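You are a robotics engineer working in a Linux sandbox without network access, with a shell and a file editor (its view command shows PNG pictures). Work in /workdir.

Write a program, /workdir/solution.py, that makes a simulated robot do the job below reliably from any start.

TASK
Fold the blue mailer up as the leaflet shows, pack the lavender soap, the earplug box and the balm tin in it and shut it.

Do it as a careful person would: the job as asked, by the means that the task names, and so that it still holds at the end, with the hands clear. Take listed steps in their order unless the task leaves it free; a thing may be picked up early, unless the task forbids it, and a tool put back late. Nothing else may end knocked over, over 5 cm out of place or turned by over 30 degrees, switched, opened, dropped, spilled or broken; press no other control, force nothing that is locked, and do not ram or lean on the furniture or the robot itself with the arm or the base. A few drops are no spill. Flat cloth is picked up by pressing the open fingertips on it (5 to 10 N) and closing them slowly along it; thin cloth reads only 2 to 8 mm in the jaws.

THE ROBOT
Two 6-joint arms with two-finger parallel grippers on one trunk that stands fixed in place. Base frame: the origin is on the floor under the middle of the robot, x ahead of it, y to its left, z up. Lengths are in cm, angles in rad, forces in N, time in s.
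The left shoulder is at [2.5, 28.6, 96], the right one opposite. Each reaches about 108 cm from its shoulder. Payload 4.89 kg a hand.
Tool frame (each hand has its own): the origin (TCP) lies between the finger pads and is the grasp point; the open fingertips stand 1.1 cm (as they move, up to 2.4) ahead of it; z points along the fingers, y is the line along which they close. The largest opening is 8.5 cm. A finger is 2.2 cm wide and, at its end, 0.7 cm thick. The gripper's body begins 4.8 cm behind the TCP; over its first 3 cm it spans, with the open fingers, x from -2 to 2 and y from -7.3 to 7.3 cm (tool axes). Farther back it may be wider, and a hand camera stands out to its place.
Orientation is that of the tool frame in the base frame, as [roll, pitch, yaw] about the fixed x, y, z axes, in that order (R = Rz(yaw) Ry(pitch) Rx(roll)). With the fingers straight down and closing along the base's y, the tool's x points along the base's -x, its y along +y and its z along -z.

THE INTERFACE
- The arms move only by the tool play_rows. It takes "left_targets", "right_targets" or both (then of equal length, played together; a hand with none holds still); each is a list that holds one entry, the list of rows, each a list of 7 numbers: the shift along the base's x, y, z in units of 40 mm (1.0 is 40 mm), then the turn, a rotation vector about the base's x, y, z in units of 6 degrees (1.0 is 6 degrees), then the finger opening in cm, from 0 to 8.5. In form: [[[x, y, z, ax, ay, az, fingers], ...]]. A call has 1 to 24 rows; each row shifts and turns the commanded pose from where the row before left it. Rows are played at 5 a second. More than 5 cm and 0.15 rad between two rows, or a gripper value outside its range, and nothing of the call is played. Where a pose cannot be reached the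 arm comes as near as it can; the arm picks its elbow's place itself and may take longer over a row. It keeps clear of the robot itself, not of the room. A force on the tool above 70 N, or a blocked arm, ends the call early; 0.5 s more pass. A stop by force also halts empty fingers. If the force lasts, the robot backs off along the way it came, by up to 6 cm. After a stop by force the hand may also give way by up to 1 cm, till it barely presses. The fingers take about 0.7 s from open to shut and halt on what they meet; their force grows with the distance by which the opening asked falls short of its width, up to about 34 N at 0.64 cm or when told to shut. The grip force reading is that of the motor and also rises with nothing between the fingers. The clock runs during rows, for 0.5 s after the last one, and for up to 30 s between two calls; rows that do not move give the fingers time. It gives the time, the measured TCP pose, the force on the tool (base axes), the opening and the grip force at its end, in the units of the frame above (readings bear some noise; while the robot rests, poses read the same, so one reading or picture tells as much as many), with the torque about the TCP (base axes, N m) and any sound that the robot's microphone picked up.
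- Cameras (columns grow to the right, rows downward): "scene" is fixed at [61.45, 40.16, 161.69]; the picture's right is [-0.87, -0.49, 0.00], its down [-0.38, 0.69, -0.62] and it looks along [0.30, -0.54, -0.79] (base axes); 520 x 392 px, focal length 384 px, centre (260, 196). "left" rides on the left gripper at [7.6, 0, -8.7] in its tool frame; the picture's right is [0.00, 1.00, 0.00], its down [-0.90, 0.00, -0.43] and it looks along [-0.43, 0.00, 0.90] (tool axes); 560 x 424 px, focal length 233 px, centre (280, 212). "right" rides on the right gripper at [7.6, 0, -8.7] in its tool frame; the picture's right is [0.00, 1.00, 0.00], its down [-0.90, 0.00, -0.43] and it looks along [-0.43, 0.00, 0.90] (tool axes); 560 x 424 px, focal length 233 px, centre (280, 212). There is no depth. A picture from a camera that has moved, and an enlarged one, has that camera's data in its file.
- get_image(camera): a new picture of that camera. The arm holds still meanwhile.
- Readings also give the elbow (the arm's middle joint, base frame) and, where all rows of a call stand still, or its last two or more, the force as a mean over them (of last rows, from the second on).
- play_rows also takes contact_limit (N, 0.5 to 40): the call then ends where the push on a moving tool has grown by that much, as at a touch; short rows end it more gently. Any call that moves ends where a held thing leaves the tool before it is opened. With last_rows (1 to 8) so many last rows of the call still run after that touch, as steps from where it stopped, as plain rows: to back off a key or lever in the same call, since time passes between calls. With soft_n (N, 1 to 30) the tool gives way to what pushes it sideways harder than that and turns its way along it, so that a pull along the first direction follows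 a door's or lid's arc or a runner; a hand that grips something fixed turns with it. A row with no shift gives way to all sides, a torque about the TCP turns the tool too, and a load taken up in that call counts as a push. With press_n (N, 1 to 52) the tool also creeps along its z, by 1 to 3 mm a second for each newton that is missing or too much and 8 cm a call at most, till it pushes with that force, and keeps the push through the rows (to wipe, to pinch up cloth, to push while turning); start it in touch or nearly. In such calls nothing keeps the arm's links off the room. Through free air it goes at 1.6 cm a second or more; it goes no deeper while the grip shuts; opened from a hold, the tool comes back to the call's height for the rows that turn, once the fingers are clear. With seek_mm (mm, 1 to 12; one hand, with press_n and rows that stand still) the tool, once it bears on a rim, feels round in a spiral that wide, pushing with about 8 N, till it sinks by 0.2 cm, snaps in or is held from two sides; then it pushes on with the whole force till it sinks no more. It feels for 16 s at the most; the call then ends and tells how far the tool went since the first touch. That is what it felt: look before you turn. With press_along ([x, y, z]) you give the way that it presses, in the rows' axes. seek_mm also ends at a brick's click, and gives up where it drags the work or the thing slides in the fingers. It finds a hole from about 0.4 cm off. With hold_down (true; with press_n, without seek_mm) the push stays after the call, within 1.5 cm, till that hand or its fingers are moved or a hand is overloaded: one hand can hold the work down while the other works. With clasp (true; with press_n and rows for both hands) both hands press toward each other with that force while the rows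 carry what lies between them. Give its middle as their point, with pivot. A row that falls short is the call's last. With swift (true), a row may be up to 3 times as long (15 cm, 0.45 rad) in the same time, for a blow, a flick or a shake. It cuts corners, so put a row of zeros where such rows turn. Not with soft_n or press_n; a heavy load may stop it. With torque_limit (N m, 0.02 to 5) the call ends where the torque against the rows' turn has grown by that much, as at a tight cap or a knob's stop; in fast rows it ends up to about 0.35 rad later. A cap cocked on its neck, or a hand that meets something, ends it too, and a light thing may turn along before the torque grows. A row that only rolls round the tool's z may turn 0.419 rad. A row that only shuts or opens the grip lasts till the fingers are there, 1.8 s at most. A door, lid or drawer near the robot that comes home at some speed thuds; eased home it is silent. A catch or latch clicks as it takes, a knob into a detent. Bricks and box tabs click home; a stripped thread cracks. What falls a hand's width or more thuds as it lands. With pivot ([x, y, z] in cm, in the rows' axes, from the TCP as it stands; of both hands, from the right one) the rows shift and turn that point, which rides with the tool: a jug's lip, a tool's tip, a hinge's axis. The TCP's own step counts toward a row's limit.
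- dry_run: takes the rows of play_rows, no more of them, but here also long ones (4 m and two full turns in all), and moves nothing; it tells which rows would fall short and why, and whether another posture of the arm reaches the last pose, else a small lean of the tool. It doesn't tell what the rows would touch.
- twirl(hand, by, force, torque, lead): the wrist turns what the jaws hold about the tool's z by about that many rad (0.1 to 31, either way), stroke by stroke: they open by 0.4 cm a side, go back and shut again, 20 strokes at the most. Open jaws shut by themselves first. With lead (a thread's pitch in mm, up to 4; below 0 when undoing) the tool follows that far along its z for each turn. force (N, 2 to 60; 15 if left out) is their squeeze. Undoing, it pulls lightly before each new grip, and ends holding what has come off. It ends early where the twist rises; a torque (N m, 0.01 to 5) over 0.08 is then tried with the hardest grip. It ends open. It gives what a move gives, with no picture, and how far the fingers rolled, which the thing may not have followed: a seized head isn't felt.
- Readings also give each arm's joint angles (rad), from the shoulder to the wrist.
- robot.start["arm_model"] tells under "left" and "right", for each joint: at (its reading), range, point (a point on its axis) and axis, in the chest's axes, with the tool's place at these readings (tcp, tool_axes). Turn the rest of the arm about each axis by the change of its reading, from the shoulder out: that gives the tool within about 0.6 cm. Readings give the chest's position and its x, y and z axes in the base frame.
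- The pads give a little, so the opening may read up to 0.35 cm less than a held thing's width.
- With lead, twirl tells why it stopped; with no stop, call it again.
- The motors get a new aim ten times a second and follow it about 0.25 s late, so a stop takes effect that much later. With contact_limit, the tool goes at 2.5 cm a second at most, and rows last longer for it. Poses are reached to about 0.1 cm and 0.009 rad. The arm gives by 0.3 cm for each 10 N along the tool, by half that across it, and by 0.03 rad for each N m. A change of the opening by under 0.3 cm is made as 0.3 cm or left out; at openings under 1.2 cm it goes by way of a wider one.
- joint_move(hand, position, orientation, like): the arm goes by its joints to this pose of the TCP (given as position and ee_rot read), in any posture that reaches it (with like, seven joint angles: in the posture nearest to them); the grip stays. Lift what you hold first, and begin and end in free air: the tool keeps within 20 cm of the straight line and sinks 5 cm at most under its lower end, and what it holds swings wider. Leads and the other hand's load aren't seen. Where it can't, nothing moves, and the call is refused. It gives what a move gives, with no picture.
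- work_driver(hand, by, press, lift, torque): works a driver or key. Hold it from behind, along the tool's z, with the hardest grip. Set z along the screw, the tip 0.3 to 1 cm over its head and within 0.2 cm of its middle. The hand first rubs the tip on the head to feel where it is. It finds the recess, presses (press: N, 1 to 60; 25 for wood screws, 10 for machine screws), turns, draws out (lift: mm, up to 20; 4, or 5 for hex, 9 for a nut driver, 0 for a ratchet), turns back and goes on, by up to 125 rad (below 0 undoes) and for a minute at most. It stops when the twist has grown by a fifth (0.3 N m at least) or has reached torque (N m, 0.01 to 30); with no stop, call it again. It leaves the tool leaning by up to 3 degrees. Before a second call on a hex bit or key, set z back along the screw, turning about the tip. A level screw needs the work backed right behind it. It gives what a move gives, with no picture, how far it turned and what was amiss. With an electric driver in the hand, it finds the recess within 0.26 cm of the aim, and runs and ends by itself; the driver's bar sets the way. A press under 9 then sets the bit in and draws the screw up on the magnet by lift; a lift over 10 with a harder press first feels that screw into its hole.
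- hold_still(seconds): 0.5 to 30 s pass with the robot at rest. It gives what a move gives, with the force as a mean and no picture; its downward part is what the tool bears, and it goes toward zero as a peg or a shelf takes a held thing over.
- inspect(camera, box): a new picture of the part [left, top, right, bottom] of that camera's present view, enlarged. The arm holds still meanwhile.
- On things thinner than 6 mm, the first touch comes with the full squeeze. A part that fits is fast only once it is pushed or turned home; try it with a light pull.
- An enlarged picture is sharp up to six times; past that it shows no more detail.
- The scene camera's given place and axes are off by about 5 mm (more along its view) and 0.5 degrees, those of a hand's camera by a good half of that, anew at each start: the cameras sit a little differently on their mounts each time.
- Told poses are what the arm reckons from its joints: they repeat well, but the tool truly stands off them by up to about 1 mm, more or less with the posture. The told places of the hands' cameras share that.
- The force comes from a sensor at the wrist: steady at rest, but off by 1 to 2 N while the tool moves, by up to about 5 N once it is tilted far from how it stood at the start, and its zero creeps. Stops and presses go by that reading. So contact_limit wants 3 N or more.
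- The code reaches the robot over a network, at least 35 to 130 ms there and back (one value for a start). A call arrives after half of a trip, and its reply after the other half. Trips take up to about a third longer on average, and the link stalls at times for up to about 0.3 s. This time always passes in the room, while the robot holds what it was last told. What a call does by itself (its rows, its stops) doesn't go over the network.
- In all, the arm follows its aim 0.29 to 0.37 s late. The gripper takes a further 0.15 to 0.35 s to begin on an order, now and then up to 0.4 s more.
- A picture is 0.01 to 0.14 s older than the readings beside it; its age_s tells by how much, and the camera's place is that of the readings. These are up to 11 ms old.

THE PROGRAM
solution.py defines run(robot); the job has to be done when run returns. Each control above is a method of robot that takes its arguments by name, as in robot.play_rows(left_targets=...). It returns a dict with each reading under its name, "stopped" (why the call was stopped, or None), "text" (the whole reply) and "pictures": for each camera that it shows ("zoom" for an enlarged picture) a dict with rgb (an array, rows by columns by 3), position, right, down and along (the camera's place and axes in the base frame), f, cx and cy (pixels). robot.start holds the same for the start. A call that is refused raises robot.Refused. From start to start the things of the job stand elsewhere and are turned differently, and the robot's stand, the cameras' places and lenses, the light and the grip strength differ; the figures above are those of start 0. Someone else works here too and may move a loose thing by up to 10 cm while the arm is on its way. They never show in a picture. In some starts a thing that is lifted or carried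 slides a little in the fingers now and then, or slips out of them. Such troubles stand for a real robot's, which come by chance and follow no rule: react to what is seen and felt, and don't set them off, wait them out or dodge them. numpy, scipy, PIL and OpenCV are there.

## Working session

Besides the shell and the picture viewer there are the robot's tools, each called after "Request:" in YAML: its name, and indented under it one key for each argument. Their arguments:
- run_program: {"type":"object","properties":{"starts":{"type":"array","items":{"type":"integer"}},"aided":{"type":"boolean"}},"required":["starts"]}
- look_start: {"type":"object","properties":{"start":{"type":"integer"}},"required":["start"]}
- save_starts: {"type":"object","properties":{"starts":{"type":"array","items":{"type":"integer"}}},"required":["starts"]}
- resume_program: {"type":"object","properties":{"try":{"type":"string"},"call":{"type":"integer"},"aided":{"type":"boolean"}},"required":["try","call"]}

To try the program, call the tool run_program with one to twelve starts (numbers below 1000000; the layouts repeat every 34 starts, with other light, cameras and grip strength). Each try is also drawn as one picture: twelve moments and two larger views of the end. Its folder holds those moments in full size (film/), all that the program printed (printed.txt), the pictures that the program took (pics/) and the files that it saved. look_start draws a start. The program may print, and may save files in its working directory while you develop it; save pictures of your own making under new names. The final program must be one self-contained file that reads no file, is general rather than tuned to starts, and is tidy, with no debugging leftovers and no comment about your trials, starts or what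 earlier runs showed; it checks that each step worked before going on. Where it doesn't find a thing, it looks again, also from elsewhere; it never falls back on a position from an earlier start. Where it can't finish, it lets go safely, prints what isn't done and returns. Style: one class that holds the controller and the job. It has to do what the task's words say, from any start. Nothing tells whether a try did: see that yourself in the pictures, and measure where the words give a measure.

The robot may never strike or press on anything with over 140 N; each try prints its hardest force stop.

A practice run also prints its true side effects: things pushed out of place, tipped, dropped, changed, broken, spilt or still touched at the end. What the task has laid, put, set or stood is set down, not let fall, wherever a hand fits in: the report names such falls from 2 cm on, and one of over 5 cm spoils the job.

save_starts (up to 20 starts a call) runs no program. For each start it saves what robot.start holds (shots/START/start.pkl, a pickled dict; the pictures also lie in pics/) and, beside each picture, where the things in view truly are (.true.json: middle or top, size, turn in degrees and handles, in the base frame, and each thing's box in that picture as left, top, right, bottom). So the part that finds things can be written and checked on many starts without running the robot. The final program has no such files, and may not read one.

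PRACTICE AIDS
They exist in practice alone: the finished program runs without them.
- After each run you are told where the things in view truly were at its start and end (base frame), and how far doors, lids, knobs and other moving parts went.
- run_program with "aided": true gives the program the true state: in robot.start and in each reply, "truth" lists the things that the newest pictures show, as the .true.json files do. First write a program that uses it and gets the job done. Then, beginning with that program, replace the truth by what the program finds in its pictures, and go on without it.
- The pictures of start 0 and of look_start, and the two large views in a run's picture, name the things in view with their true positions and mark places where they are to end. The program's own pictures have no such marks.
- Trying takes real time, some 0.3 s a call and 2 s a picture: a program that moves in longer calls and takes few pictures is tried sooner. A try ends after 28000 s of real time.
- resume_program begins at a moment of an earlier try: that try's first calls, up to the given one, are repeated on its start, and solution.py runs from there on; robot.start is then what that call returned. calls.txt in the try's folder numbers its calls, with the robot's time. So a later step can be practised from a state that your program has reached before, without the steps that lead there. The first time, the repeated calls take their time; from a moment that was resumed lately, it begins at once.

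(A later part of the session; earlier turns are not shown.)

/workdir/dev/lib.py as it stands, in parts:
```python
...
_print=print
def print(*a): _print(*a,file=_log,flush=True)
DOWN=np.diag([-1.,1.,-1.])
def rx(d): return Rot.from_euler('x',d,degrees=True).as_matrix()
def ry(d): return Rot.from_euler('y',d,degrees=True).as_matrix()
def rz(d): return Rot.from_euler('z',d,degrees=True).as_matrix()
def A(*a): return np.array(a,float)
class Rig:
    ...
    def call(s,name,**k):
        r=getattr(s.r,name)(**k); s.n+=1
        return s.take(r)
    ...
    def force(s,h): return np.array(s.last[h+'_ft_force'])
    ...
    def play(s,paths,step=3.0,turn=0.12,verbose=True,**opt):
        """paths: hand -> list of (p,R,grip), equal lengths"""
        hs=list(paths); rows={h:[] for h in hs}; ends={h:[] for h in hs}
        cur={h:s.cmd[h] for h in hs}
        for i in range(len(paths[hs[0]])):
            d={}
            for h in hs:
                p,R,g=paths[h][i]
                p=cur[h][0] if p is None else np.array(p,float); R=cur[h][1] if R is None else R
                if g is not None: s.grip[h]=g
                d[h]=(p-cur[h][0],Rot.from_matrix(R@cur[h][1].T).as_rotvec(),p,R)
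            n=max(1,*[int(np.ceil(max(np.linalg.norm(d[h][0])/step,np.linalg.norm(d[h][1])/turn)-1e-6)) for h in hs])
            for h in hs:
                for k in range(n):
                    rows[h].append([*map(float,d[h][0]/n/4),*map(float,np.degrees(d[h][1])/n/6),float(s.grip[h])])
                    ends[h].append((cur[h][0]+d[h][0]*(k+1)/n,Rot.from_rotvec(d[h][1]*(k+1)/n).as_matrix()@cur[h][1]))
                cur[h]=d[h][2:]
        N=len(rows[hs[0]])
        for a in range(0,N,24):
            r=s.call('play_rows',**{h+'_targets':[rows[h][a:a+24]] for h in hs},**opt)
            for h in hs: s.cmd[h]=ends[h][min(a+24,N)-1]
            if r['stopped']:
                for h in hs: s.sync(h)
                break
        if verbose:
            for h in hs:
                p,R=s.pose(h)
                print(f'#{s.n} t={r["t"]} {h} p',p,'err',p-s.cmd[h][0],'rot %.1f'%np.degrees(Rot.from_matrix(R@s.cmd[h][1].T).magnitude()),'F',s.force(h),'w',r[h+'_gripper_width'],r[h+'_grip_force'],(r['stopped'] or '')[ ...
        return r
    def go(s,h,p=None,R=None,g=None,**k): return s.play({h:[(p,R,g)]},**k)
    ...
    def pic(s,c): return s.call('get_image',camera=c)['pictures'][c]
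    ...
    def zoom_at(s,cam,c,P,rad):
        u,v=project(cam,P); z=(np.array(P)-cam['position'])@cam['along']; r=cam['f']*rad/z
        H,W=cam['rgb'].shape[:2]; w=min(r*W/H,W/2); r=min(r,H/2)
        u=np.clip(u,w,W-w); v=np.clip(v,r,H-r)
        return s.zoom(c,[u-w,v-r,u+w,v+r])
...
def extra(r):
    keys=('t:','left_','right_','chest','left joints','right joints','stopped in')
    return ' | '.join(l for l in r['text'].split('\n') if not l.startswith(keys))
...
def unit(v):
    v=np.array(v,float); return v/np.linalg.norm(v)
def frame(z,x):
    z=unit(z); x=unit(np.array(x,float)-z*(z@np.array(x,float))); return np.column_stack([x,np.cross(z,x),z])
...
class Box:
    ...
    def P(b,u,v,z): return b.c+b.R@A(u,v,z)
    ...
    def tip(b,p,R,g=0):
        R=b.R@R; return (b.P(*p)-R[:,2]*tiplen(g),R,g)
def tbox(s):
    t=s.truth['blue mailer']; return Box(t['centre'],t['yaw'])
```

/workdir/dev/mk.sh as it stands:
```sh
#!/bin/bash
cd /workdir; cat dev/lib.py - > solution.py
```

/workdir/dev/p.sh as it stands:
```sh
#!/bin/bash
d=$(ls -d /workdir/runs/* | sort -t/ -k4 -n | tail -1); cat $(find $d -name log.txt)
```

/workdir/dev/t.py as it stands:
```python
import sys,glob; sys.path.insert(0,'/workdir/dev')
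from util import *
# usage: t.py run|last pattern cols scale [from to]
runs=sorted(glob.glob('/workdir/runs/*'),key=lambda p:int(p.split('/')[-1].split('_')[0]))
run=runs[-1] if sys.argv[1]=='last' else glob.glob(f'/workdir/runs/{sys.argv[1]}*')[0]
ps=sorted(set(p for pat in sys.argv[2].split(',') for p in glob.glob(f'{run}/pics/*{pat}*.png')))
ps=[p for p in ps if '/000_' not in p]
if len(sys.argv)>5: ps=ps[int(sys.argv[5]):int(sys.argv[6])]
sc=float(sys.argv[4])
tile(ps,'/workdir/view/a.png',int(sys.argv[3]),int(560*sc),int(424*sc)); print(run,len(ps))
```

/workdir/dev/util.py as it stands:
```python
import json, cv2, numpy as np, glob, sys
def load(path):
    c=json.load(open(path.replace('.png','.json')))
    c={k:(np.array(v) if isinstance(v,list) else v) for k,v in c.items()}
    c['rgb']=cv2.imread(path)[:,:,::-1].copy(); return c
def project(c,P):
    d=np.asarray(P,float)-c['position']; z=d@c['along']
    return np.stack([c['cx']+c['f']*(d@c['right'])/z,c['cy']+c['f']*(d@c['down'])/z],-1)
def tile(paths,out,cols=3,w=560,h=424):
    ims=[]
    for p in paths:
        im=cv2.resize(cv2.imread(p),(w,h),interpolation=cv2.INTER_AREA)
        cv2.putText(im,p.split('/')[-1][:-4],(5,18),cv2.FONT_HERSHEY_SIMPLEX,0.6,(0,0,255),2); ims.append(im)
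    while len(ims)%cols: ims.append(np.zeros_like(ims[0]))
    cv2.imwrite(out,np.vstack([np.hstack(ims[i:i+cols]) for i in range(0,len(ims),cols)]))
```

```bash
cd /workdir && dev/p.sh; python3 dev/t.py last zoom 2 1
```

```text
#2 t=6.7 left p [78.15  4.06 76.68] err [-0.04  0.06  0.33] rot 0.4 F [-2.  -0.5  6.9] w 0.0 24.6  
#3 t=8.1 right p [59.63 -6.29 76.43] err [-0.02  0.01  0.01] rot 0.4 F [ 0.2 -0.3  0.4] w 0.0 26.9  
#6 t=9.3 right p [59.91 -6.36 76.45] err [-0.04 -0.07  0.03] rot 0.4 F [-0.2  0.2  0.5] w 0.0 26.0  
#7 t=10.3 right p [59.91 -6.36 76.45] err [-0.09 -0.08  0.03] rot 0.4 F [-0.1  0.   0.4] w 0.0 26.2  
[-1.9 -0.5  7. ] [73.8, -1.8, 74.1]
#8 t=11.3 right p [60.04 -6.29 76.46] err [-0.01 -0.01  0.04] rot 0.4 F [-0.4  0.1 -0.2] w 0.0 26.6  
[-2.  -0.4  6.9] [73.9, -1.8, 74.1]
#9 t=12.3 right p [60.03 -6.29 76.45] err [-0.07 -0.01  0.03] rot 0.4 F [-0.5 -0.1  0.1] w 0.0 27.0  
[-1.7 -0.3  7.1] [73.9, -1.8, 74.1]
#10 t=13.2 right p [60.09 -6.33 76.47] err [-0.06 -0.05  0.05] rot 0.4 F [-1.1  0.1  0.6] w 0.0 23.4  
[-1.7 -0.5  6.7] [73.9, -1.8, 74.1]
#11 t=14.2 right p [60.09 -6.33 76.47] err [-0.11 -0.05  0.05] rot 0.4 F [-0.9  0.2  0.4] w 0.0 23.4  
[-1.6 -0.7  6.9] [73.9, -1.8, 74.1]
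#12 t=15.2 right p [60.19 -6.31 76.48] err [-0.06 -0.03  0.06] rot 0.4 F [-2.4 -0.6 -0.2] w 0.0 22.6  
[-0.5 -0.3  6.5] [73.9, -1.8, 74.1]
#13 t=16.2 right p [60.26 -6.34 76.69] err [ 0.01 -0.06  0.  ] rot 0.4 F [-1.4 -0.1 -0.2] w 0.0 26.1  
2 1.1 [74.0, -1.9, 74.1]
#14 t=17.4 right p [60.25 -6.35 77.19] err [-0.04 -0.08 -0.03] rot 0.4 F [ 0.2  0.2 -0.4] w 0.0 26.7  
6 1.1 [74.0, -1.9, 74.1]
#15 t=18.6 right p [60.33 -6.36 77.76] err [-0.03 -0.09  0.  ] rot 0.4 F [-0.2  0.  -0.4] w 0.0 26.5  
10 1.1 [74.0, -1.9, 74.1]
#16 t=19.9 right p [60.47 -6.33 78.47] err [-0.04 -0.06  0.06] rot 0.4 F [-0.2 -0.1 -0.4] w 0.0 26.7  
15 1.1 [74.0, -1.9, 74.1]
#17 t=21.5 right p [60.71 -6.33 79.07] err [-0.   -0.07  0.02] rot 0.4 F [ 0.   0.1 -0.5] w 0.0 26.7  
20 1.1 [74.0, -1.9, 74.1]
#18 t=23.2 right p [61.21 -6.33 80.27] err [-0.07 -0.09  0.  ] rot 0.4 F [-0.2  0.   0.1] w 0.0 26.3  
30 1.1 [74.0, -1.9, 74.1]
#19 t=25.1 right p [61.99 -6.27 81.35] err [-0.06 -0.06 -0.02] rot 0.4 F [-0.3 -0.3 -0.4] w 0.0 26.3  
40 1.1 [74.0, -1.9, 74.1]
#20 t=26.8 right p [62.99 -6.22 82.31] err [-0.01 -0.04 -0.01] rot 0.4 F [-0.2  0.  -0.7] w 0.0 26.2  
50 1.1 [74.0, -1.9, 74.1]
/workdir/runs/006_start20 2
```

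```bash
cd /workdir && dev/mk.sh <<'EOF'
def run(robot):
    s=Rig(robot); b=tbox(s)
    RL=frame([-0.25,-0.45,-0.85],[0,-1,0])
    s.play({'left':[b.tip((4,-2.5,15),RL),b.tip((4,-2.5,2),RL)],'right':[b.tip((-14.5,-3,15),DOWN),b.tip((-14.5,-3,1.5),DOWN)]})
    s.play({'left':[b.tip((4,-2.5,0.0),RL)]},step=0.3)
    s.play({'right':[b.tip((-14.3,-3,0.0),DOWN)]},step=0.5)
    c=s.pic('scene')
    s.zoom_at(c,'scene',b.P(0,0,3),20)
    s.play({'right':[b.tip((-14.0,-3,0.0),DOWN)]},step=0.5)
    for i in range(6):
        s.go('right',s.cmd['right'][0]+b.R@A(0.1,0,0))
        print(s.force('left'),s.truth['blue mailer']['centre'])
        if (b.R.T@s.force('right'))[0]<-6: break
    p0=s.cmd['right'][0].copy()
    for th in [2,6,10,15,20,30,40,50]:
        t=np.radians(th)
        s.go('right',p0+b.R@A(7.7*(1-np.cos(t)),0,7.7*np.sin(t)),step=0.3)
        print(th,s.truth['front wall']['now'],s.truth['blue mailer']['centre'])
    s.zoom_at(c,'scene',b.P(0,0,3),20)
EOF
```

```text
(no output)
```

Request:
run_program:
  starts: [20]
  aided: true

```text
start 20: the program ran to its end; ended at 27 s after 21 calls; force stops 0; side effects: post is still touched; picture: runs/007_start20/film.png
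truly, at the start (base frame, cm): blue mailer middle [73.8, -1.8, 74.1], turned -88.0 degrees; lavender soap middle [71.4, 28.8, 75.8], turned -73.0 degrees; blue mailer inside top [74.2, -1.8, 74.3], turned -88.0 degrees; earplug box middle [79.9, 31.3, 75.7], turned -73.0 degrees; balm tin middle [69.3, -37.4, 75.7], turned -158.0 degrees; blue mailer right front ear middle [65.3, -12.3, 74.1], turned to -0.0 degrees (shut 90.0, open 0.0); blue mailer left inner wall middle [73.3, 18.6, 74.2], turned to -0.0 degrees (shut 90.0, open 0.0); blue mailer front wall middle [64.9, -2.1, 74.1], turned to 0.0 degrees (shut 90.0, open 0.0); long cork mat middle [75.5, 29.9, 74.4], turned 17.0 degrees; blue mailer right wall top middle [74.3, -18.2, 74.1], turned to 0.0 degrees (shut 90.0, open 0.0); blue mailer left front ear middle [64.7, 8.2, 74.1], turned to -0.0 degrees (shut 90.0, open 0.0); blue mailer right inner wall middle [74.4, -22.3, 74.1], turned to 0.0 degrees (shut 90.0, open 0.0); blue mailer left wall top middle [73.4, 14.5, 74.2], turned to 0.0 degrees (shut 90.0, open 0.0); blue mailer right outer wall middle [74.2, -14.0, 74.1], turned to -0.0 degrees (shut 90.0, open 0.0); small cork mat middle [69.3, -37.4, 74.4], turned -68.0 degrees; blue mailer left outer wall middle [73.5, 10.4, 74.2], turned to 0.0 degrees (shut 90.0, open 0.0)
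truly, at the end (base frame, cm): blue mailer middle [74.2, -1.8, 74.1], turned -88.0 degrees; lavender soap middle [71.4, 28.8, 75.8], turned -73.0 degrees; blue mailer inside top [74.6, -1.8, 74.3], turned -88.0 degrees; earplug box middle [79.9, 31.3, 75.7], turned -73.0 degrees; balm tin middle [69.3, -37.4, 75.7], turned -158.0 degrees; blue mailer back wall middle [83.2, -1.5, 74.1], turned to -0.0 degrees (shut 90.0, open 0.0); blue mailer front wall middle [65.2, -2.1, 74.5], turned to 5.5 degrees (shut 90.0, open 0.0); blue mailer right back ear middle [83.3, -11.8, 74.2], turned to 0.0 degrees (shut 90.0, open 0.0); blue mailer right front ear middle [65.7, -12.4, 74.5], turned to -0.0 degrees (shut 90.0, open 0.0); blue mailer right outer wall middle [74.6, -14.0, 74.2], turned to 0.4 degrees (shut 90.0, open 0.0); blue mailer left back ear middle [82.7, 8.8, 74.2], turned to 0.0 degrees (shut 90.0, open 0.0); blue mailer lid middle [92.0, -1.2, 74.2], turned to 0.1 degrees (shut 90.0, open 0.0); blue mailer left outer wall middle [73.8, 10.4, 74.2], turned to 0.2 degrees (shut 90.0, open 0.0); blue mailer left front ear middle [65.0, 8.2, 74.5], turned to -0.0 degrees (shut 90.0, open 0.0); blue mailer right wall top middle [74.7, -18.2, 74.2], turned to -0.0 degrees (shut 90.0, open 0.0); blue mailer right lid wing middle [92.2, -11.3, 74.2], turned to 0.0 degrees (shut 90.0, open 0.0)
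truly, parts that move: blue mailer right front ear turns from 90 (shut) to 0 (open) degrees: -0 at the start, -0 to -0 on the way, -0 at the end; blue mailer left inner wall turns from 90 (shut) to 0 (open) degrees: -0 at the start, -0 to -0 on the way, -0 at the end; blue mailer front wall turns from 90 (shut) to 0 (open) degrees: 0 at the start, 0 to 10.9 on the way, 5.5 at the end; blue mailer right wall top turns from 90 (shut) to 0 (open) degrees: 0 at the start, 0 to 0 on the way, -0 at the end; blue mailer left front ear turns from 90 (shut) to 0 (open) degrees: -0 at the start, -0 to -0 on the way, -0 at the end; blue mailer right inner wall turns from 90 (shut) to 0 (open) degrees: 0 at the start, 0 to 0 on the way, 0 at the end; blue mailer left wall top turns from 90 (shut) to 0 (open) degrees: 0 at the start, 0 to 0 on the way, 0 at the end; blue mailer right outer wall turns from 90 (shut) to 0 (open) degrees: -0 at the start, -0 to 0.6 on the way, 0.4 at the end
```

```bash
cd /workdir && dev/p.sh; python3 dev/t.py last zoom 2 1
```

```text
#1 t=4.8 left p [78.43 -3.04 78.11] err [-0.02  0.01  0.06] rot 0.1 F [ 0.2  0.1 -0.7] w 0.0 24.5  
#1 t=4.8 right p [59.45 -5.38 77.96] err [ 0.04 -0.08  0.06] rot 0.3 F [-0.3  0.1  0.3] w 0.0 26.4  
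#2 t=6.9 left p [78.48 -3.04 76.81] err [0.03 0.01 0.76] rot 0.2 F [-4.5  1.  14.5] w 0.0 24.6  
#3 t=8.5 right p [59.6  -5.38 76.41] err [-0.01 -0.08  0.01] rot 0.3 F [-0.2  0.3  0.6] w 0.0 26.9  
#6 t=9.7 right p [59.92 -5.35 76.44] err [ 0.01 -0.06  0.04] rot 0.3 F [ 0.  -0.3  0.2] w 0.0 26.0  
#7 t=10.7 right p [59.99 -5.38 76.44] err [-0.02 -0.1   0.04] rot 0.3 F [-0.2 -0.1 -0.1] w 0.0 27.0  
[-4.3  1.1 14.6] [73.8, -1.8, 74.1]
#8 t=11.7 right p [60.05 -5.34 76.4 ] err [-0.06 -0.06  0.  ] rot 0.3 F [-1.8  0.7  0.5] w 0.0 23.5  
[-3.6  0.5 14.4] [73.9, -1.8, 74.1]
#9 t=12.7 right p [60.1  -5.35 76.42] err [-0.11 -0.07  0.02] rot 0.4 F [-2.9 -0.8  0.2] w 0.0 22.9  
[-3.2  0.4 13.8] [73.9, -1.8, 74.1]
#10 t=13.7 right p [60.18 -5.34 76.42] err [-0.13 -0.07  0.02] rot 0.4 F [-3.8 -0.4  0.3] w 0.0 23.1  
[-0.9  0.8 13.4] [74.0, -1.8, 74.1]
#11 t=14.6 right p [60.2  -5.34 76.41] err [-0.21 -0.07  0.01] rot 0.4 F [-5.3 -0.6  0.8] w 0.0 22.7  
[-0.6  0.6 13.1] [74.0, -1.8, 74.1]
#12 t=15.6 right p [60.28 -5.39 76.41] err [-0.23 -0.12  0.01] rot 0.5 F [-7.  -0.4  1.4] w 0.0 23.1  
[ 0.8  0.5 12.9] [74.0, -1.8, 74.1]
#13 t=16.6 right p [60.29 -5.4  76.61] err [-0.23 -0.13 -0.06] rot 0.4 F [-5.4 -0.4 -0.5] w 0.0 22.5  
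2 1.5 [74.0, -1.8, 74.1]
#14 t=17.8 right p [60.35 -5.38 77.17] err [-0.21 -0.12 -0.03] rot 0.5 F [-5.5 -0.1 -0.9] w 0.0 23.0  
6 5.2 [74.1, -1.8, 74.2]
#15 t=19.0 right p [60.41 -5.36 77.7 ] err [-0.22 -0.1  -0.04] rot 0.4 F [-6.  -0.2 -1.4] w 0.0 22.7  
10 6.4 [74.1, -1.8, 74.3]
#16 t=20.4 right p [60.53 -5.38 78.28] err [-0.25 -0.12 -0.11] rot 0.6 F [-8.4 -1.  -1.2] w 0.0 22.8  
15 8.7 [74.1, -1.8, 74.4]
#17 t=21.7 right p [60.68 -5.4  78.9 ] err [-0.3  -0.15 -0.13] rot 0.6 F [-9.5 -1.  -0.8] w 0.0 23.5  
20 10.9 [74.2, -1.8, 74.4]
#18 t=23.5 right p [61.56 -5.36 80.23] err [ 0.02 -0.13 -0.02] rot 0.2 F [ 0.  -0.5 -0.4] w 0.0 26.4  
30 5.5 [74.2, -1.8, 74.1]
#19 t=25.3 right p [62.34 -5.32 81.32] err [ 0.03 -0.12 -0.03] rot 0.2 F [ 0.1  0.2 -0.7] w 0.0 26.5  
40 5.5 [74.2, -1.8, 74.1]
#20 t=27.1 right p [63.25 -5.25 82.32] err [-0.01 -0.08  0.02] rot 0.2 F [-0.6  0.2 -0.4] w 0.0 27.4  
50 5.5 [74.2, -1.8, 74.1]
/workdir/runs/007_start20 2
```

```bash
cd /workdir && dev/mk.sh <<'EOF'
def run(robot):
    s=Rig(robot); b=tbox(s)
    RL=frame([-0.55,-0.3,-0.78],[0,-1,0])
    s.play({'left':[b.tip((1.5,-2.5,15),RL),b.tip((1.5,-2.5,2),RL)],'right':[b.tip((-14.5,-3,15),DOWN),b.tip((-14.5,-3,1.5),DOWN)]},verbose=False)
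    s.play({'left':[b.tip((1.5,-2.5,-0.2),RL)]},step=0.3)
    s.play({'right':[b.tip((-14.3,-3,0.0),DOWN)]},step=0.5)
    c=s.pic('scene')
    s.zoom_at(c,'scene',b.P(-5,0,3),14)
    s.play({'right':[b.tip((-13.45,-3,0.0),DOWN)]},step=0.2)
    p0=s.cmd['right'][0].copy()
    for th in [5,10,20,30,40,50]:
        t=np.radians(th)
        s.go('right',p0+b.R@A(7.7*(1-np.cos(t)),0,7.7*np.sin(t)),step=0.4)
        print(th,s.truth['front wall']['now'],s.truth['blue mailer']['centre'])
    s.zoom_at(c,'scene',b.P(-5,0,3),14)
    s.go('right',s.cmd['right'][0]+b.R@A(-4,0,0),verbose=False); print('released',s.truth['front wall']['now'])
    s.play({'right':[b.tip((-15,-3,2),DOWN)]},verbose=False)
    for uf,z in [(-8,3),(-6.5,4),(-5.15,5),(-4,5),(-3,5),(-2,4.5),(-1.5,3.5),(-1,2.5)]:
        R=ry(-15)@DOWN if uf>-4 else DOWN
        s.play({'right':[b.tip((min(uf,-5)-1.1,-3,max(z,5) if uf>-5 else z),R),b.tip((uf-1.1,-3,z),R)]},step=1.5)
        a=s.truth['front wall']['now']
        s.play({'right':[b.tip((uf-1.1-3,-3,z+1),R),b.tip((-14,-3,4),R)]},step=1.5,verbose=False)
        a2=s.truth['front wall']['now']
        s.call('hold_still',seconds=5)
        print('pushed',a,'released',a2,'later',s.truth['front wall']['now'])
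    s.zoom_at(c,'scene',b.P(-5,0,3),14)
EOF
```

```text
(no output)
```

Request:
run_program:
  starts: [20]
  aided: true

```text
start 20: the program ran to its end; ended at 103 s after 40 calls; force stops 0; side effects: none; picture: runs/008_start20/film.png
truly, at the start (base frame, cm): blue mailer middle [73.8, -1.8, 74.1], turned -88.0 degrees; lavender soap middle [71.4, 28.8, 75.8], turned -73.0 degrees; blue mailer inside top [74.2, -1.8, 74.3], turned -88.0 degrees; earplug box middle [79.9, 31.3, 75.7], turned -73.0 degrees; balm tin middle [69.3, -37.4, 75.7], turned -158.0 degrees; blue mailer right front ear middle [65.3, -12.3, 74.1], turned to -0.0 degrees (shut 90.0, open 0.0); blue mailer left inner wall middle [73.3, 18.6, 74.2], turned to -0.0 degrees (shut 90.0, open 0.0); blue mailer front wall middle [64.9, -2.1, 74.1], turned to 0.0 degrees (shut 90.0, open 0.0); long cork mat middle [75.5, 29.9, 74.4], turned 17.0 degrees; blue mailer right wall top middle [74.3, -18.2, 74.1], turned to 0.0 degrees (shut 90.0, open 0.0); blue mailer left front ear middle [64.7, 8.2, 74.1], turned to -0.0 degrees (shut 90.0, open 0.0); blue mailer right inner wall middle [74.4, -22.3, 74.1], turned to 0.0 degrees (shut 90.0, open 0.0); blue mailer left wall top middle [73.4, 14.5, 74.2], turned to 0.0 degrees (shut 90.0, open 0.0); blue mailer right outer wall middle [74.2, -14.0, 74.1], turned to -0.0 degrees (shut 90.0, open 0.0); small cork mat middle [69.3, -37.4, 74.4], turned -68.0 degrees; blue mailer left outer wall middle [73.5, 10.4, 74.2], turned to 0.0 degrees (shut 90.0, open 0.0)
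truly, at the end (base frame, cm): blue mailer middle [73.8, -1.8, 74.1], turned -88.0 degrees; lavender soap middle [71.4, 28.8, 75.8], turned -73.0 degrees; blue mailer inside top [74.2, -1.8, 74.3], turned -88.0 degrees; earplug box middle [79.9, 31.3, 75.7], turned -73.0 degrees; balm tin middle [69.3, -37.4, 75.7], turned -158.0 degrees; blue mailer back wall middle [82.9, -1.6, 74.1], turned to -0.0 degrees (shut 90.0, open 0.0); blue mailer front wall middle [64.9, -2.1, 74.1], turned to 0.0 degrees (shut 90.0, open 0.0); blue mailer left outer wall middle [73.5, 10.4, 74.2], turned to 0.0 degrees (shut 90.0, open 0.0); blue mailer left back ear middle [82.4, 8.7, 74.1], turned to 0.0 degrees (shut 90.0, open 0.0); blue mailer left front ear middle [64.7, 8.2, 74.1], turned to -0.0 degrees (shut 90.0, open 0.0); blue mailer right outer wall middle [74.2, -14.0, 74.1], turned to -0.0 degrees (shut 90.0, open 0.0); blue mailer right back ear middle [83.0, -11.9, 74.1], turned to -0.0 degrees (shut 90.0, open 0.0); blue mailer left wall top middle [73.4, 14.5, 74.2], turned to 0.0 degrees (shut 90.0, open 0.0); blue mailer right front ear middle [65.3, -12.3, 74.1], turned to -0.0 degrees (shut 90.0, open 0.0); blue mailer lid middle [91.7, -1.4, 74.1], turned to -0.0 degrees (shut 90.0, open 0.0); blue mailer right wall top middle [74.3, -18.2, 74.1], turned to 0.0 degrees (shut 90.0, open 0.0)
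truly, parts that move: blue mailer right front ear turns from 90 (shut) to 0 (open) degrees: -0 at the start, -0 to -0 on the way, -0 at the end; blue mailer left inner wall turns from 90 (shut) to 0 (open) degrees: -0 at the start, -0 to -0 on the way, -0 at the end; blue mailer front wall turns from 90 (shut) to 0 (open) degrees: 0 at the start, 0 to 0 on the way, 0 at the end; blue mailer right wall top turns from 90 (shut) to 0 (open) degrees: 0 at the start, 0 to 0 on the way, 0 at the end; blue mailer left front ear turns from 90 (shut) to 0 (open) degrees: -0 at the start, -0 to -0 on the way, -0 at the end; blue mailer right inner wall turns from 90 (shut) to 0 (open) degrees: 0 at the start, 0 to 0 on the way, 0 at the end; blue mailer left wall top turns from 90 (shut) to 0 (open) degrees: 0 at the start, 0 to 0 on the way, 0 at the end; blue mailer right outer wall turns from 90 (shut) to 0 (open) degrees: -0 at the start, -0 to -0 on the way, -0 at the end
```

```bash
cd /workdir && dev/p.sh; python3 dev/t.py last zoom 3 1
```

```text
#2 t=6.1 left p [74.47 -0.1  90.17] err [-2.21  3.38 14.5 ] rot 12.2 F [ 1.   0.3 -0.4] w 0.0 24.5  
#3 t=7.7 right p [59.16 -6.32 90.5 ] err [-0.45 -1.02 14.1 ] rot 0.3 F [0.  0.  0.8] w 0.0 26.5  
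#6 t=9.8 right p [60.03 -6.27 90.49] err [-0.43 -1.   14.09] rot 0.3 F [-0.2  0.2  0. ] w 0.0 26.9  
#7 t=10.9 right p [60.09 -6.21 91.16] err [-0.4  -0.94 14.09] rot 0.3 F [ 0.  -0.1 -0.4] w 0.0 26.2  
5 0.0 [73.8, -1.8, 74.1]
#8 t=12.1 right p [60.15 -6.25 91.82] err [-0.43 -0.99 14.08] rot 0.3 F [ 0.1  0.1 -0.3] w 0.0 26.0  
10 0.0 [73.8, -1.8, 74.1]
#9 t=13.7 right p [60.51 -6.22 93.12] err [-0.42 -0.97 14.09] rot 0.3 F [-0.2  0.1 -0.6] w 0.0 27.0  
20 0.0 [73.8, -1.8, 74.1]
#10 t=15.3 right p [61.08 -6.25 94.26] err [-0.41 -1.02 14.01] rot 0.3 F [-0.4 -0.1 -0.5] w 0.0 26.6  
30 0.0 [73.8, -1.8, 74.1]
#11 t=16.9 right p [61.79 -6.2  95.38] err [-0.47 -1.   14.03] rot 0.3 F [-0.4  0.1 -0.3] w 0.0 26.6  
40 0.0 [73.8, -1.8, 74.1]
#12 t=18.4 right p [62.74 -6.15 96.36] err [-0.47 -0.98 14.06] rot 0.3 F [-0.7  0.1 -0.2] w 0.0 26.8  
50 0.0 [73.8, -1.8, 74.1]
released 0.0
#16 t=22.8 right p [64.41 -6.09 93.44] err [-0.4  -0.97 14.04] rot 0.3 F [-0.4 -0.1 -0.5] w 0.0 26.4  
pushed 0.0 released 0.0 later 0.0
#19 t=32.1 right p [65.89 -6.   94.44] err [-0.42 -0.94 14.04] rot 0.3 F [-0.6  0.2  0.1] w 0.0 26.8  
pushed 0.0 released 0.0 later 0.0
#22 t=41.9 right p [67.24 -5.99 95.48] err [-0.42 -0.97 14.08] rot 0.3 F [0.1 0.3 0.1] w 0.0 26.6  
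pushed 0.0 released 0.0 later 0.0
#25 t=51.9 right p [68.34 -5.91 95.41] err [-0.47 -0.93 14.01] rot 0.3 F [-0.5 -0.2 -0.3] w 0.0 26.8  
pushed 0.0 released 0.0 later 0.0
#28 t=62.1 right p [68.74 -5.9  95.32] err [-0.45 -0.94 14.  ] rot 0.2 F [-0.3 -0.6  0.1] w 0.0 26.8  
pushed 0.0 released 0.0 later 0.0
#31 t=72.7 right p [69.74 -5.82 94.85] err [-0.45 -0.89 14.03] rot 0.2 F [-0.8 -0.5  0.4] w 0.0 26.3  
pushed 0.0 released 0.0 later 0.0
#34 t=83.4 right p [70.21 -5.78 93.85] err [-0.48 -0.87 14.03] rot 0.2 F [ 0.  -0.4  0.2] w 0.0 26.1  
pushed 0.0 released 0.0 later 0.0
#37 t=94.4 right p [70.74 -5.79 92.89] err [-0.45 -0.9  14.07] rot 0.2 F [-0.1 -0.7  0.1] w 0.0 26.9  
pushed 0.0 released 0.0 later 0.0
/workdir/runs/008_start20 3
```

```bash
cd /workdir && dev/mk.sh <<'EOF'
def run(robot):
    s=Rig(robot); b=tbox(s)
    RL=frame([-0.55,-0.3,-0.78],[0,-1,0])
    r=s.play({'left':[b.tip((1.5,-2.5,15),RL),b.tip((1.5,-2.5,2),RL)],'right':[b.tip((-14.5,-3,15),DOWN),b.tip((-14.5,-3,1.5),DOWN)]})
    print(r['text']); print([k for k in r])
    s.pic('scene')
    r=s.call('dry_run',left_targets=[[[0,0,-3,0,0,0,0]]]); print(r['text'],[k for k in r])
EOF
```

```text
(no output)
```

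Request:
run_program:
  starts: [20]
  aided: true

```text
start 20: the program ran to its end; ended at 4 s after 3 calls; force stops 0; side effects: none; picture: runs/009_start20/film.png
truly, at the start (base frame, cm): blue mailer middle [73.8, -1.8, 74.1], turned -88.0 degrees; lavender soap middle [71.4, 28.8, 75.8], turned -73.0 degrees; blue mailer inside top [74.2, -1.8, 74.3], turned -88.0 degrees; earplug box middle [79.9, 31.3, 75.7], turned -73.0 degrees; balm tin middle [69.3, -37.4, 75.7], turned -158.0 degrees; blue mailer right front ear middle [65.3, -12.3, 74.1], turned to -0.0 degrees (shut 90.0, open 0.0); blue mailer left inner wall middle [73.3, 18.6, 74.2], turned to -0.0 degrees (shut 90.0, open 0.0); blue mailer front wall middle [64.9, -2.1, 74.1], turned to 0.0 degrees (shut 90.0, open 0.0); long cork mat middle [75.5, 29.9, 74.4], turned 17.0 degrees; blue mailer right wall top middle [74.3, -18.2, 74.1], turned to 0.0 degrees (shut 90.0, open 0.0); blue mailer left front ear middle [64.7, 8.2, 74.1], turned to -0.0 degrees (shut 90.0, open 0.0); blue mailer right inner wall middle [74.4, -22.3, 74.1], turned to 0.0 degrees (shut 90.0, open 0.0); blue mailer left wall top middle [73.4, 14.5, 74.2], turned to 0.0 degrees (shut 90.0, open 0.0); blue mailer right outer wall middle [74.2, -14.0, 74.1], turned to -0.0 degrees (shut 90.0, open 0.0); small cork mat middle [69.3, -37.4, 74.4], turned -68.0 degrees; blue mailer left outer wall middle [73.5, 10.4, 74.2], turned to 0.0 degrees (shut 90.0, open 0.0)
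truly, at the end (base frame, cm): blue mailer middle [73.8, -1.8, 74.1], turned -88.0 degrees; lavender soap middle [71.4, 28.8, 75.8], turned -73.0 degrees; blue mailer inside top [74.2, -1.8, 74.3], turned -88.0 degrees; earplug box middle [79.9, 31.3, 75.7], turned -73.0 degrees; balm tin middle [69.3, -37.4, 75.7], turned -158.0 degrees; blue mailer front wall middle [64.9, -2.1, 74.1], turned to 0.0 degrees (shut 90.0, open 0.0); blue mailer right front ear middle [65.3, -12.3, 74.1], turned to -0.0 degrees (shut 90.0, open 0.0); blue mailer back wall middle [82.9, -1.6, 74.1], turned to -0.0 degrees (shut 90.0, open 0.0); blue mailer left outer wall middle [73.5, 10.4, 74.2], turned to 0.0 degrees (shut 90.0, open 0.0); blue mailer left back ear middle [82.4, 8.7, 74.1], turned to 0.0 degrees (shut 90.0, open 0.0); blue mailer left front ear middle [64.7, 8.2, 74.1], turned to -0.0 degrees (shut 90.0, open 0.0); blue mailer right outer wall middle [74.2, -14.0, 74.1], turned to -0.0 degrees (shut 90.0, open 0.0); blue mailer right back ear middle [83.0, -11.9, 74.1], turned to -0.0 degrees (shut 90.0, open 0.0); blue mailer left wall top middle [73.4, 14.5, 74.2], turned to 0.0 degrees (shut 90.0, open 0.0); blue mailer lid middle [91.7, -1.4, 74.1], turned to -0.0 degrees (shut 90.0, open 0.0); blue mailer right wall top middle [74.3, -18.2, 74.1], turned to 0.0 degrees (shut 90.0, open 0.0)
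truly, parts that move: blue mailer right front ear turns from 90 (shut) to 0 (open) degrees: -0 at the start, -0 to -0 on the way, -0 at the end; blue mailer left inner wall turns from 90 (shut) to 0 (open) degrees: -0 at the start, -0 to -0 on the way, -0 at the end; blue mailer front wall turns from 90 (shut) to 0 (open) degrees: 0 at the start, 0 to 0 on the way, 0 at the end; blue mailer right wall top turns from 90 (shut) to 0 (open) degrees: 0 at the start, 0 to 0 on the way, 0 at the end; blue mailer left front ear turns from 90 (shut) to 0 (open) degrees: -0 at the start, -0 to -0 on the way, -0 at the end; blue mailer right inner wall turns from 90 (shut) to 0 (open) degrees: 0 at the start, 0 to 0 on the way, 0 at the end; blue mailer left wall top turns from 90 (shut) to 0 (open) degrees: 0 at the start, 0 to 0 on the way, 0 at the end; blue mailer right outer wall turns from 90 (shut) to 0 (open) degrees: -0 at the start, -0 to -0 on the way, -0 at the end
```

```bash
cd /workdir && dev/p.sh; python3 dev/t.py last scene 1 1.2
```

```text
#1 t=3.8 left p [74.47 -0.11 92.36] err [-2.21  3.37 14.49] rot 12.2 F [0.8 0.2 0.2] w 0.0 24.4  left hand out of reach, approached as far as the arm can: row 15 (row 15: joint 3 at its end (1 is at the shoulder); short by 2.0 cm and 0.105 rad)
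#1 t=3.8 right p [58.93 -6.24 91.99] err [-0.48 -0.94 14.09] rot 0.3 F [-0.1 -0.4  0.6] w 0.0 26.4  left hand out of reach, approached as far as the arm can: row 15 (row 15: joint 3 at its end (1 is at the shoulder); short by 2.0 cm and 0.105 rad)
t: 3.8
left_position: [74.47, -0.11, 92.36]
left_ee_rot: [2.594, -0.291, -1.571]
left_ft_force: [0.8, 0.2, 0.2]
left_torque: [-0.02, 0.11, -0.02]
left_gripper_width: 0.0
left_grip_force: 24.4
left_joint angles: [0.269, 1.288, 0.0, 0.051, 0.848, 1.187, 1.66]
left_elbow: [45.22, 30.49, 107.89]
left hand out of reach, approached as far as the arm can: row 15 (row 15: joint 3 at its end (1 is at the shoulder); short by 2.0 cm and 0.105 rad)
right_position: [58.93, -6.24, 91.99]
right_ee_rot: [3.138, 0.0, -3.11]
right_ft_force: [-0.1, -0.4, 0.6]
right_torque: [0.07, -0.01, 0.01]
right_gripper_width: 0.0
right_grip_force: 26.4
right_joint angles: [0.382, 0.433, 0.0, 1.627, 2.059, 1.567, 0.351]
right_elbow: [22.3, -34.7, 134.59]
left joints allow a turn about the tool's z of: [4.712, -1.396]
right joints allow a turn about the tool's z of: [2.618, -3.316]
chest position: [-0.02, -0.0, 96.01]
chest axes: [[1.0, 0.0, 0.0001], [0.0, 1.0, 0.0], [-0.0001, 0.0, 1.0]]
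['stopped', 'text', 't', 'left_position', 'left_ee_rot', 'left_ft_force', 'left_torque', 'left_gripper_width', 'left_grip_force', 'left_joint angles', 'left_elbow', 'left hand out of reach, approached as far as the arm can', 'right_position', 'right_ee_rot', 'right_ft_force', 'right_torque', 'right_gripper_width', 'right_grip_force', 'right_joint angles', 'right_elbow', "left joints allow a turn about the tool's z of", "right joints allow a turn about the tool's z of", 'chest position', 'chest axes', 'truth', 'pictures']
every row is in reach ['stopped', 'text', 'every row is in reach', 'truth', 'pictures']
/workdir/runs/009_start20 1
```

View /workdir/view/a.png

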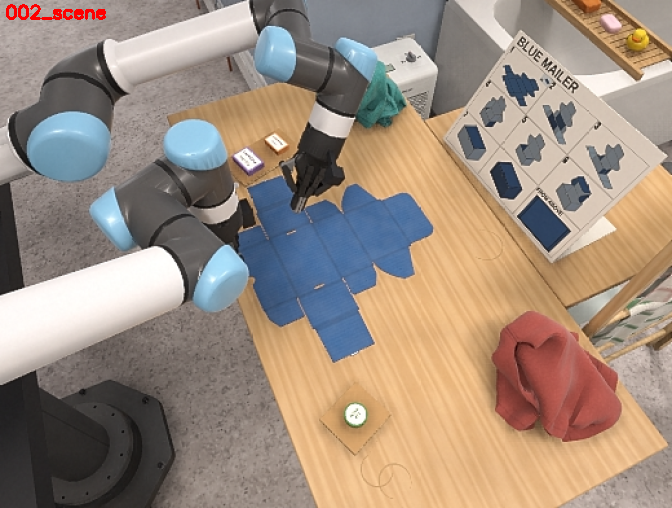

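```bash
cd /workdir && cat >> dev/lib.py <<'EOF'
def ik(h,p,R):
    """joint angles (7) and link points; None if out of reach"""
    sg=1 if h=='left' else -1
    S=A(6,42*sg,96); z=R[:,2]; W=p-24.2*z; d=W-S; off=-13.4*sg
    psi=np.arctan2(d[1],d[0])-np.arcsin(off/np.hypot(d[0],d[1]))
    e=A(np.cos(psi),np.sin(psi),0); n=A(-np.sin(psi),np.cos(psi),0)
    a5=unit(np.cross(z,n)); P4=W-10*a5
    r,hh=(P4-S)@e,(P4-S)[2]; L=np.hypot(r,hh)
    c=(L*L-42.5**2-39.2**2)/(2*42.5*39.2)
    q3=np.arccos(np.clip(c,-1,1))
    q1=np.arctan2(r,hh)-np.arctan2(39.2*np.sin(q3),42.5+39.2*np.cos(q3))
    q4=q1+q3-np.arctan2(-a5[2],a5@e)
    q5=np.arccos(np.clip(-sg*(z@n),-1,1))
    q6=np.arctan2(R[:,0]@np.cross(z,-a5),R[:,0]@-a5)
    E=S+42.5*(np.sin(q1)*e+np.cos(q1)*A(0,0,1))
    return dict(q=A(-sg*psi,q1,0,q3,q4,q5,-q6),slack=81.7-L,W=W,P4=P4,n=n*sg,E=E,S=S,a5=a5)
EOF
python3 - <<'EOF'
import os; os.chdir('/tmp')
exec(open('/workdir/dev/lib.py').read())
def t(h,p,e,q): _print(np.round(ik(h,A(*p),Rot.from_euler('xyz',e).as_matrix())['q'],3).tolist(),q)
t('left',[74.47, -0.11, 92.36],[2.594, -0.291, -1.571],[0.269, 1.288, 0.0, 0.051, 0.848, 1.187, 1.66])
t('right',[58.93, -6.24, 91.99],[3.138, 0.0, -3.11],[0.382, 0.433, 0.0, 1.627, 2.059, 1.567, 0.351])
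t('left',[84.97, 0.02, 104.89],[3.142, 0.518, -3.141],[0.389, 0.787, 0.0, 0.904, 2.178, 1.759, 0.342])
t('right',[59.95,-4.98,102.99],Rot.from_matrix(rx(75)@rz(-90)@DOWN).as_euler('xyz'),[0.005, 0.368, 0.0, 1.955, 2.354, 0.26, 1.606])
EOF
```

```text
[0.268, 1.28, 0.0, 0.067, 0.856, 1.187, 1.659] [0.269, 1.288, 0.0, 0.051, 0.848, 1.187, 1.66]
[0.382, 0.432, 0.0, 1.628, 2.061, 1.567, -0.35] [0.382, 0.433, 0.0, 1.627, 2.059, 1.567, 0.351]
[0.389, 0.789, 0.0, 0.903, 2.176, 1.76, 0.343] [0.389, 0.787, 0.0, 0.904, 2.178, 1.759, 0.342]
[0.005, 0.366, 0.0, 1.95, 2.333, 0.262, -1.588] [0.005, 0.368, 0.0, 1.955, 2.354, 0.26, 1.606]
```

```bash
cd /workdir && sed -i 's/q4,q5,-q6),slack/q4,q5,-sg*q6),slack/' dev/lib.py && python3 - <<'EOF'
s=open('/workdir/dev/lib.py').read()
s=s.replace("            if r['stopped']:\n","            if r['stopped'] or 'out of reach' in r['text']:\n                if not r['stopped']: print('SHORT',extra(r))\n")
open('/workdir/dev/lib.py','w').write(s)
EOF
dev/mk.sh <<'EOF'
def run(robot):
    s=Rig(robot); b=tbox(s)
    RL=rx(-42)@DOWN
    H=(1.0,6.0)
    s.play({'left':[b.tip((*H,15),RL),b.tip((*H,2),RL)],'right':[b.tip((-14.5,3,15),DOWN),b.tip((-14.5,3,1.5),DOWN)]})
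    s.play({'left':[b.tip((*H,-0.3),RL)]},step=0.3)
    s.play({'right':[b.tip((-14.3,3,0.0),DOWN)]},step=0.5)
    c=s.pic('scene')
    s.zoom_at(c,'scene',b.P(-5,0,3),14)
    s.play({'right':[b.tip((-13.45,3,0.0),DOWN)]},step=0.2)
    p0=s.cmd['right'][0].copy()
    for th in [5,10,20,30,40,50]:
        t=np.radians(th)
        s.go('right',p0+b.R@A(7.7*(1-np.cos(t)),0,7.7*np.sin(t)),step=0.4)
        print(th,s.truth['front wall']['now'],s.truth['blue mailer']['centre'])
    s.zoom_at(c,'scene',b.P(-5,0,3),14)
    s.go('right',s.cmd['right'][0]+b.R@A(-4,0,0),verbose=False); print('released',s.truth['front wall']['now'])
    s.play({'right':[b.tip((-15,-3,2),DOWN)]},verbose=False)
    for uf,z in [(-8,3),(-6.5,4),(-5.15,5),(-4,5),(-3,5),(-2,4.5),(-1.5,3.5),(-1,2.5)]:
        R=ry(-15)@DOWN if uf>-4 else DOWN
        s.play({'right':[b.tip((min(uf,-5)-1.1,-3,max(z,5) if uf>-5 else z),R),b.tip((uf-1.1,-3,z),R)]},step=1.5)
        a=s.truth['front wall']['now']
        s.play({'right':[b.tip((uf-1.1-3,-3,z+1),R),b.tip((-14,-3,4),R)]},step=1.5,verbose=False)
        a2=s.truth['front wall']['now']
        s.call('hold_still',seconds=5)
        print('pushed',a,'released',a2,'later',s.truth['front wall']['now'])
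    s.zoom_at(c,'scene',b.P(-5,0,3),14)
EOF
```

```text
(no output)
```

Request:
run_program:
  starts: [20]
  aided: true

```text
start 20: the program ran to its end; ended at 103 s after 40 calls; force stops 0; side effects: post is still touched; picture: runs/010_start20/film.png
truly, at the start (base frame, cm): blue mailer middle [73.8, -1.8, 74.1], turned -88.0 degrees; lavender soap middle [71.4, 28.8, 75.8], turned -73.0 degrees; blue mailer inside top [74.2, -1.8, 74.3], turned -88.0 degrees; earplug box middle [79.9, 31.3, 75.7], turned -73.0 degrees; balm tin middle [69.3, -37.4, 75.7], turned -158.0 degrees; blue mailer right front ear middle [65.3, -12.3, 74.1], turned to -0.0 degrees (shut 90.0, open 0.0); blue mailer left inner wall middle [73.3, 18.6, 74.2], turned to -0.0 degrees (shut 90.0, open 0.0); blue mailer front wall middle [64.9, -2.1, 74.1], turned to 0.0 degrees (shut 90.0, open 0.0); long cork mat middle [75.5, 29.9, 74.4], turned 17.0 degrees; blue mailer right wall top middle [74.3, -18.2, 74.1], turned to 0.0 degrees (shut 90.0, open 0.0); blue mailer left front ear middle [64.7, 8.2, 74.1], turned to -0.0 degrees (shut 90.0, open 0.0); blue mailer right inner wall middle [74.4, -22.3, 74.1], turned to 0.0 degrees (shut 90.0, open 0.0); blue mailer left wall top middle [73.4, 14.5, 74.2], turned to 0.0 degrees (shut 90.0, open 0.0); blue mailer right outer wall middle [74.2, -14.0, 74.1], turned to -0.0 degrees (shut 90.0, open 0.0); small cork mat middle [69.3, -37.4, 74.4], turned -68.0 degrees; blue mailer left outer wall middle [73.5, 10.4, 74.2], turned to 0.0 degrees (shut 90.0, open 0.0)
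truly, at the end (base frame, cm): blue mailer middle [74.1, -1.8, 74.1], turned -88.0 degrees; lavender soap middle [71.4, 28.8, 75.8], turned -73.0 degrees; blue mailer inside top [74.5, -1.8, 74.3], turned -88.0 degrees; earplug box middle [79.9, 31.3, 75.7], turned -73.0 degrees; balm tin middle [69.3, -37.4, 75.7], turned -158.0 degrees; blue mailer left outer wall middle [73.7, 10.4, 74.2], turned to 0.0 degrees (shut 90.0, open 0.0); blue mailer left back ear middle [82.6, 8.8, 74.2], turned to 0.0 degrees (shut 90.0, open 0.0); blue mailer left wall top middle [73.5, 14.6, 74.2], turned to -0.0 degrees (shut 90.0, open 0.0); blue mailer front wall middle [65.1, -2.1, 74.2], turned to 0.0 degrees (shut 90.0, open 0.0); blue mailer left front ear middle [64.9, 8.2, 74.2], turned to 0.0 degrees (shut 90.0, open 0.0); blue mailer right front ear middle [65.6, -12.4, 74.2], turned to -0.0 degrees (shut 90.0, open 0.0); blue mailer back wall middle [83.1, -1.5, 74.1], turned to 0.0 degrees (shut 90.0, open 0.0); blue mailer left inner wall middle [73.4, 18.6, 74.2], turned to -0.0 degrees (shut 90.0, open 0.0); blue mailer left lid wing middle [91.4, 8.8, 74.2], turned to 0.0 degrees (shut 90.0, open 0.0); blue mailer right outer wall middle [74.5, -14.0, 74.1], turned to -0.0 degrees (shut 90.0, open 0.0); blue mailer lid middle [91.9, -1.2, 74.1], turned to -0.0 degrees (shut 90.0, open 0.0)
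truly, parts that move: blue mailer right front ear turns from 90 (shut) to 0 (open) degrees: -0 at the start, -0 to -0 on the way, -0 at the end; blue mailer left inner wall turns from 90 (shut) to 0 (open) degrees: -0 at the start, -0 to -0 on the way, -0 at the end; blue mailer front wall turns from 90 (shut) to 0 (open) degrees: 0 at the start, 0 to 8.9 on the way, 0 at the end; blue mailer right wall top turns from 90 (shut) to 0 (open) degrees: 0 at the start, 0 to 0 on the way, 0 at the end; blue mailer left front ear turns from 90 (shut) to 0 (open) degrees: -0 at the start, -0 to -0 on the way, 0 at the end; blue mailer right inner wall turns from 90 (shut) to 0 (open) degrees: 0 at the start, 0 to 0 on the way, 0 at the end; blue mailer left wall top turns from 90 (shut) to 0 (open) degrees: 0 at the start, 0 to 0 on the way, -0 at the end; blue mailer right outer wall turns from 90 (shut) to 0 (open) degrees: -0 at the start, -0 to -0 on the way, -0 at the end
```

```bash
cd /workdir && dev/p.sh; python3 dev/t.py last zoom 3 0.8
```

```text
#1 t=3.8 left p [74.56  5.84 77.73] err [ 0.03  0.   -0.05] rot 0.2 F [-0.2 -0.6  0.9] w 0.0 24.5  
#1 t=3.8 right p [59.23  0.64 77.91] err [ 0.03 -0.05  0.01] rot 0.3 F [ 0.1 -0.1  0.6] w 0.0 26.4  
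#2 t=6.2 left p [74.55  5.84 76.34] err [0.02 0.   0.86] rot 0.4 F [-5.6 -0.5 20.7] w 0.0 24.5  
#3 t=7.7 right p [59.42  0.68 76.46] err [ 0.02 -0.02  0.06] rot 0.2 F [-0.1  0.1  0.8] w 0.0 26.6  
#6 t=9.8 right p [60.05  0.72 76.4 ] err [-0.2  -0.01  0.  ] rot 0.4 F [-6.1 -0.7  1. ] w 0.0 22.9  
#7 t=11.0 right p [60.09  0.7  76.98] err [-0.19 -0.03 -0.09] rot 0.3 F [-4.5  0.  -1.1] w 0.0 23.0  
5 4.4 [74.0, -1.8, 74.1]
#8 t=12.1 right p [60.15  0.7  77.59] err [-0.22 -0.03 -0.15] rot 0.5 F [-5.1 -0.8 -1.7] w 0.0 22.9  
10 8.9 [74.0, -1.8, 74.1]
#9 t=13.7 right p [60.71  0.74 79.07] err [-0.01 -0.    0.04] rot 0.1 F [-0.1  0.1 -0.6] w 0.0 26.6  
20 0.0 [74.1, -1.8, 74.1]
#10 t=15.3 right p [61.25  0.69 80.27] err [-0.03 -0.07  0.02] rot 0.1 F [-0.4 -0.1 -0.5] w 0.0 26.9  
30 0.0 [74.1, -1.8, 74.1]
#11 t=16.9 right p [62.07  0.75 81.35] err [ 0.02 -0.04  0.  ] rot 0.1 F [-0.1  0.  -0.5] w 0.0 26.6  
40 0.0 [74.1, -1.8, 74.1]
#12 t=18.4 right p [63.03  0.82 82.29] err [ 0.03 -0.   -0.01] rot 0.1 F [-0.7  0.1 -0.2] w 0.0 26.8  
50 0.0 [74.1, -1.8, 74.1]
released 0.0
#16 t=22.9 right p [64.77 -5.16 79.33] err [-0.04 -0.04 -0.07] rot 0.1 F [-0.1 -0.2  0. ] w 0.0 26.8  
pushed 0.0 released 0.0 later 0.0
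#19 t=32.3 right p [66.29 -5.09 80.38] err [-0.02 -0.03 -0.02] rot 0.1 F [-0.3  0.2  0.4] w 0.0 26.8  
pushed 0.0 released 0.0 later 0.0
#22 t=42.0 right p [67.65 -4.98 81.35] err [-0.01  0.04 -0.05] rot 0.1 F [-0.4  0.2 -0.4] w 0.0 26.3  
pushed 0.0 released 0.0 later 0.0
#25 t=52.0 right p [68.77 -4.87 81.34] err [-0.04  0.11 -0.06] rot 0.1 F [-0.1 -0.1  0.3] w 0.0 27.1  
pushed 0.0 released 0.0 later 0.0
#28 t=62.2 right p [69.13 -4.92 81.3 ] err [-0.06  0.04 -0.02] rot 0.2 F [-0.2 -0.7 -0.1] w 0.0 27.2  
pushed 0.0 released 0.0 later 0.0
#31 t=72.8 right p [70.13 -4.82 80.77] err [-0.06  0.11 -0.05] rot 0.2 F [-0.3 -0.1  0.2] w 0.0 26.9  
pushed 0.0 released 0.0 later 0.0
#34 t=83.5 right p [70.67 -4.79 79.81] err [-0.02  0.12 -0.01] rot 0.2 F [-0.7 -0.5  0.5] w 0.0 26.3  
pushed 0.0 released 0.0 later 0.0
#37 t=94.5 right p [71.16 -4.78 78.88] err [-0.03  0.11  0.06] rot 0.2 F [-0.3 -0.6  0. ] w 0.0 26.5  
pushed 0.0 released 0.0 later 0.0
/workdir/runs/010_start20 3
```

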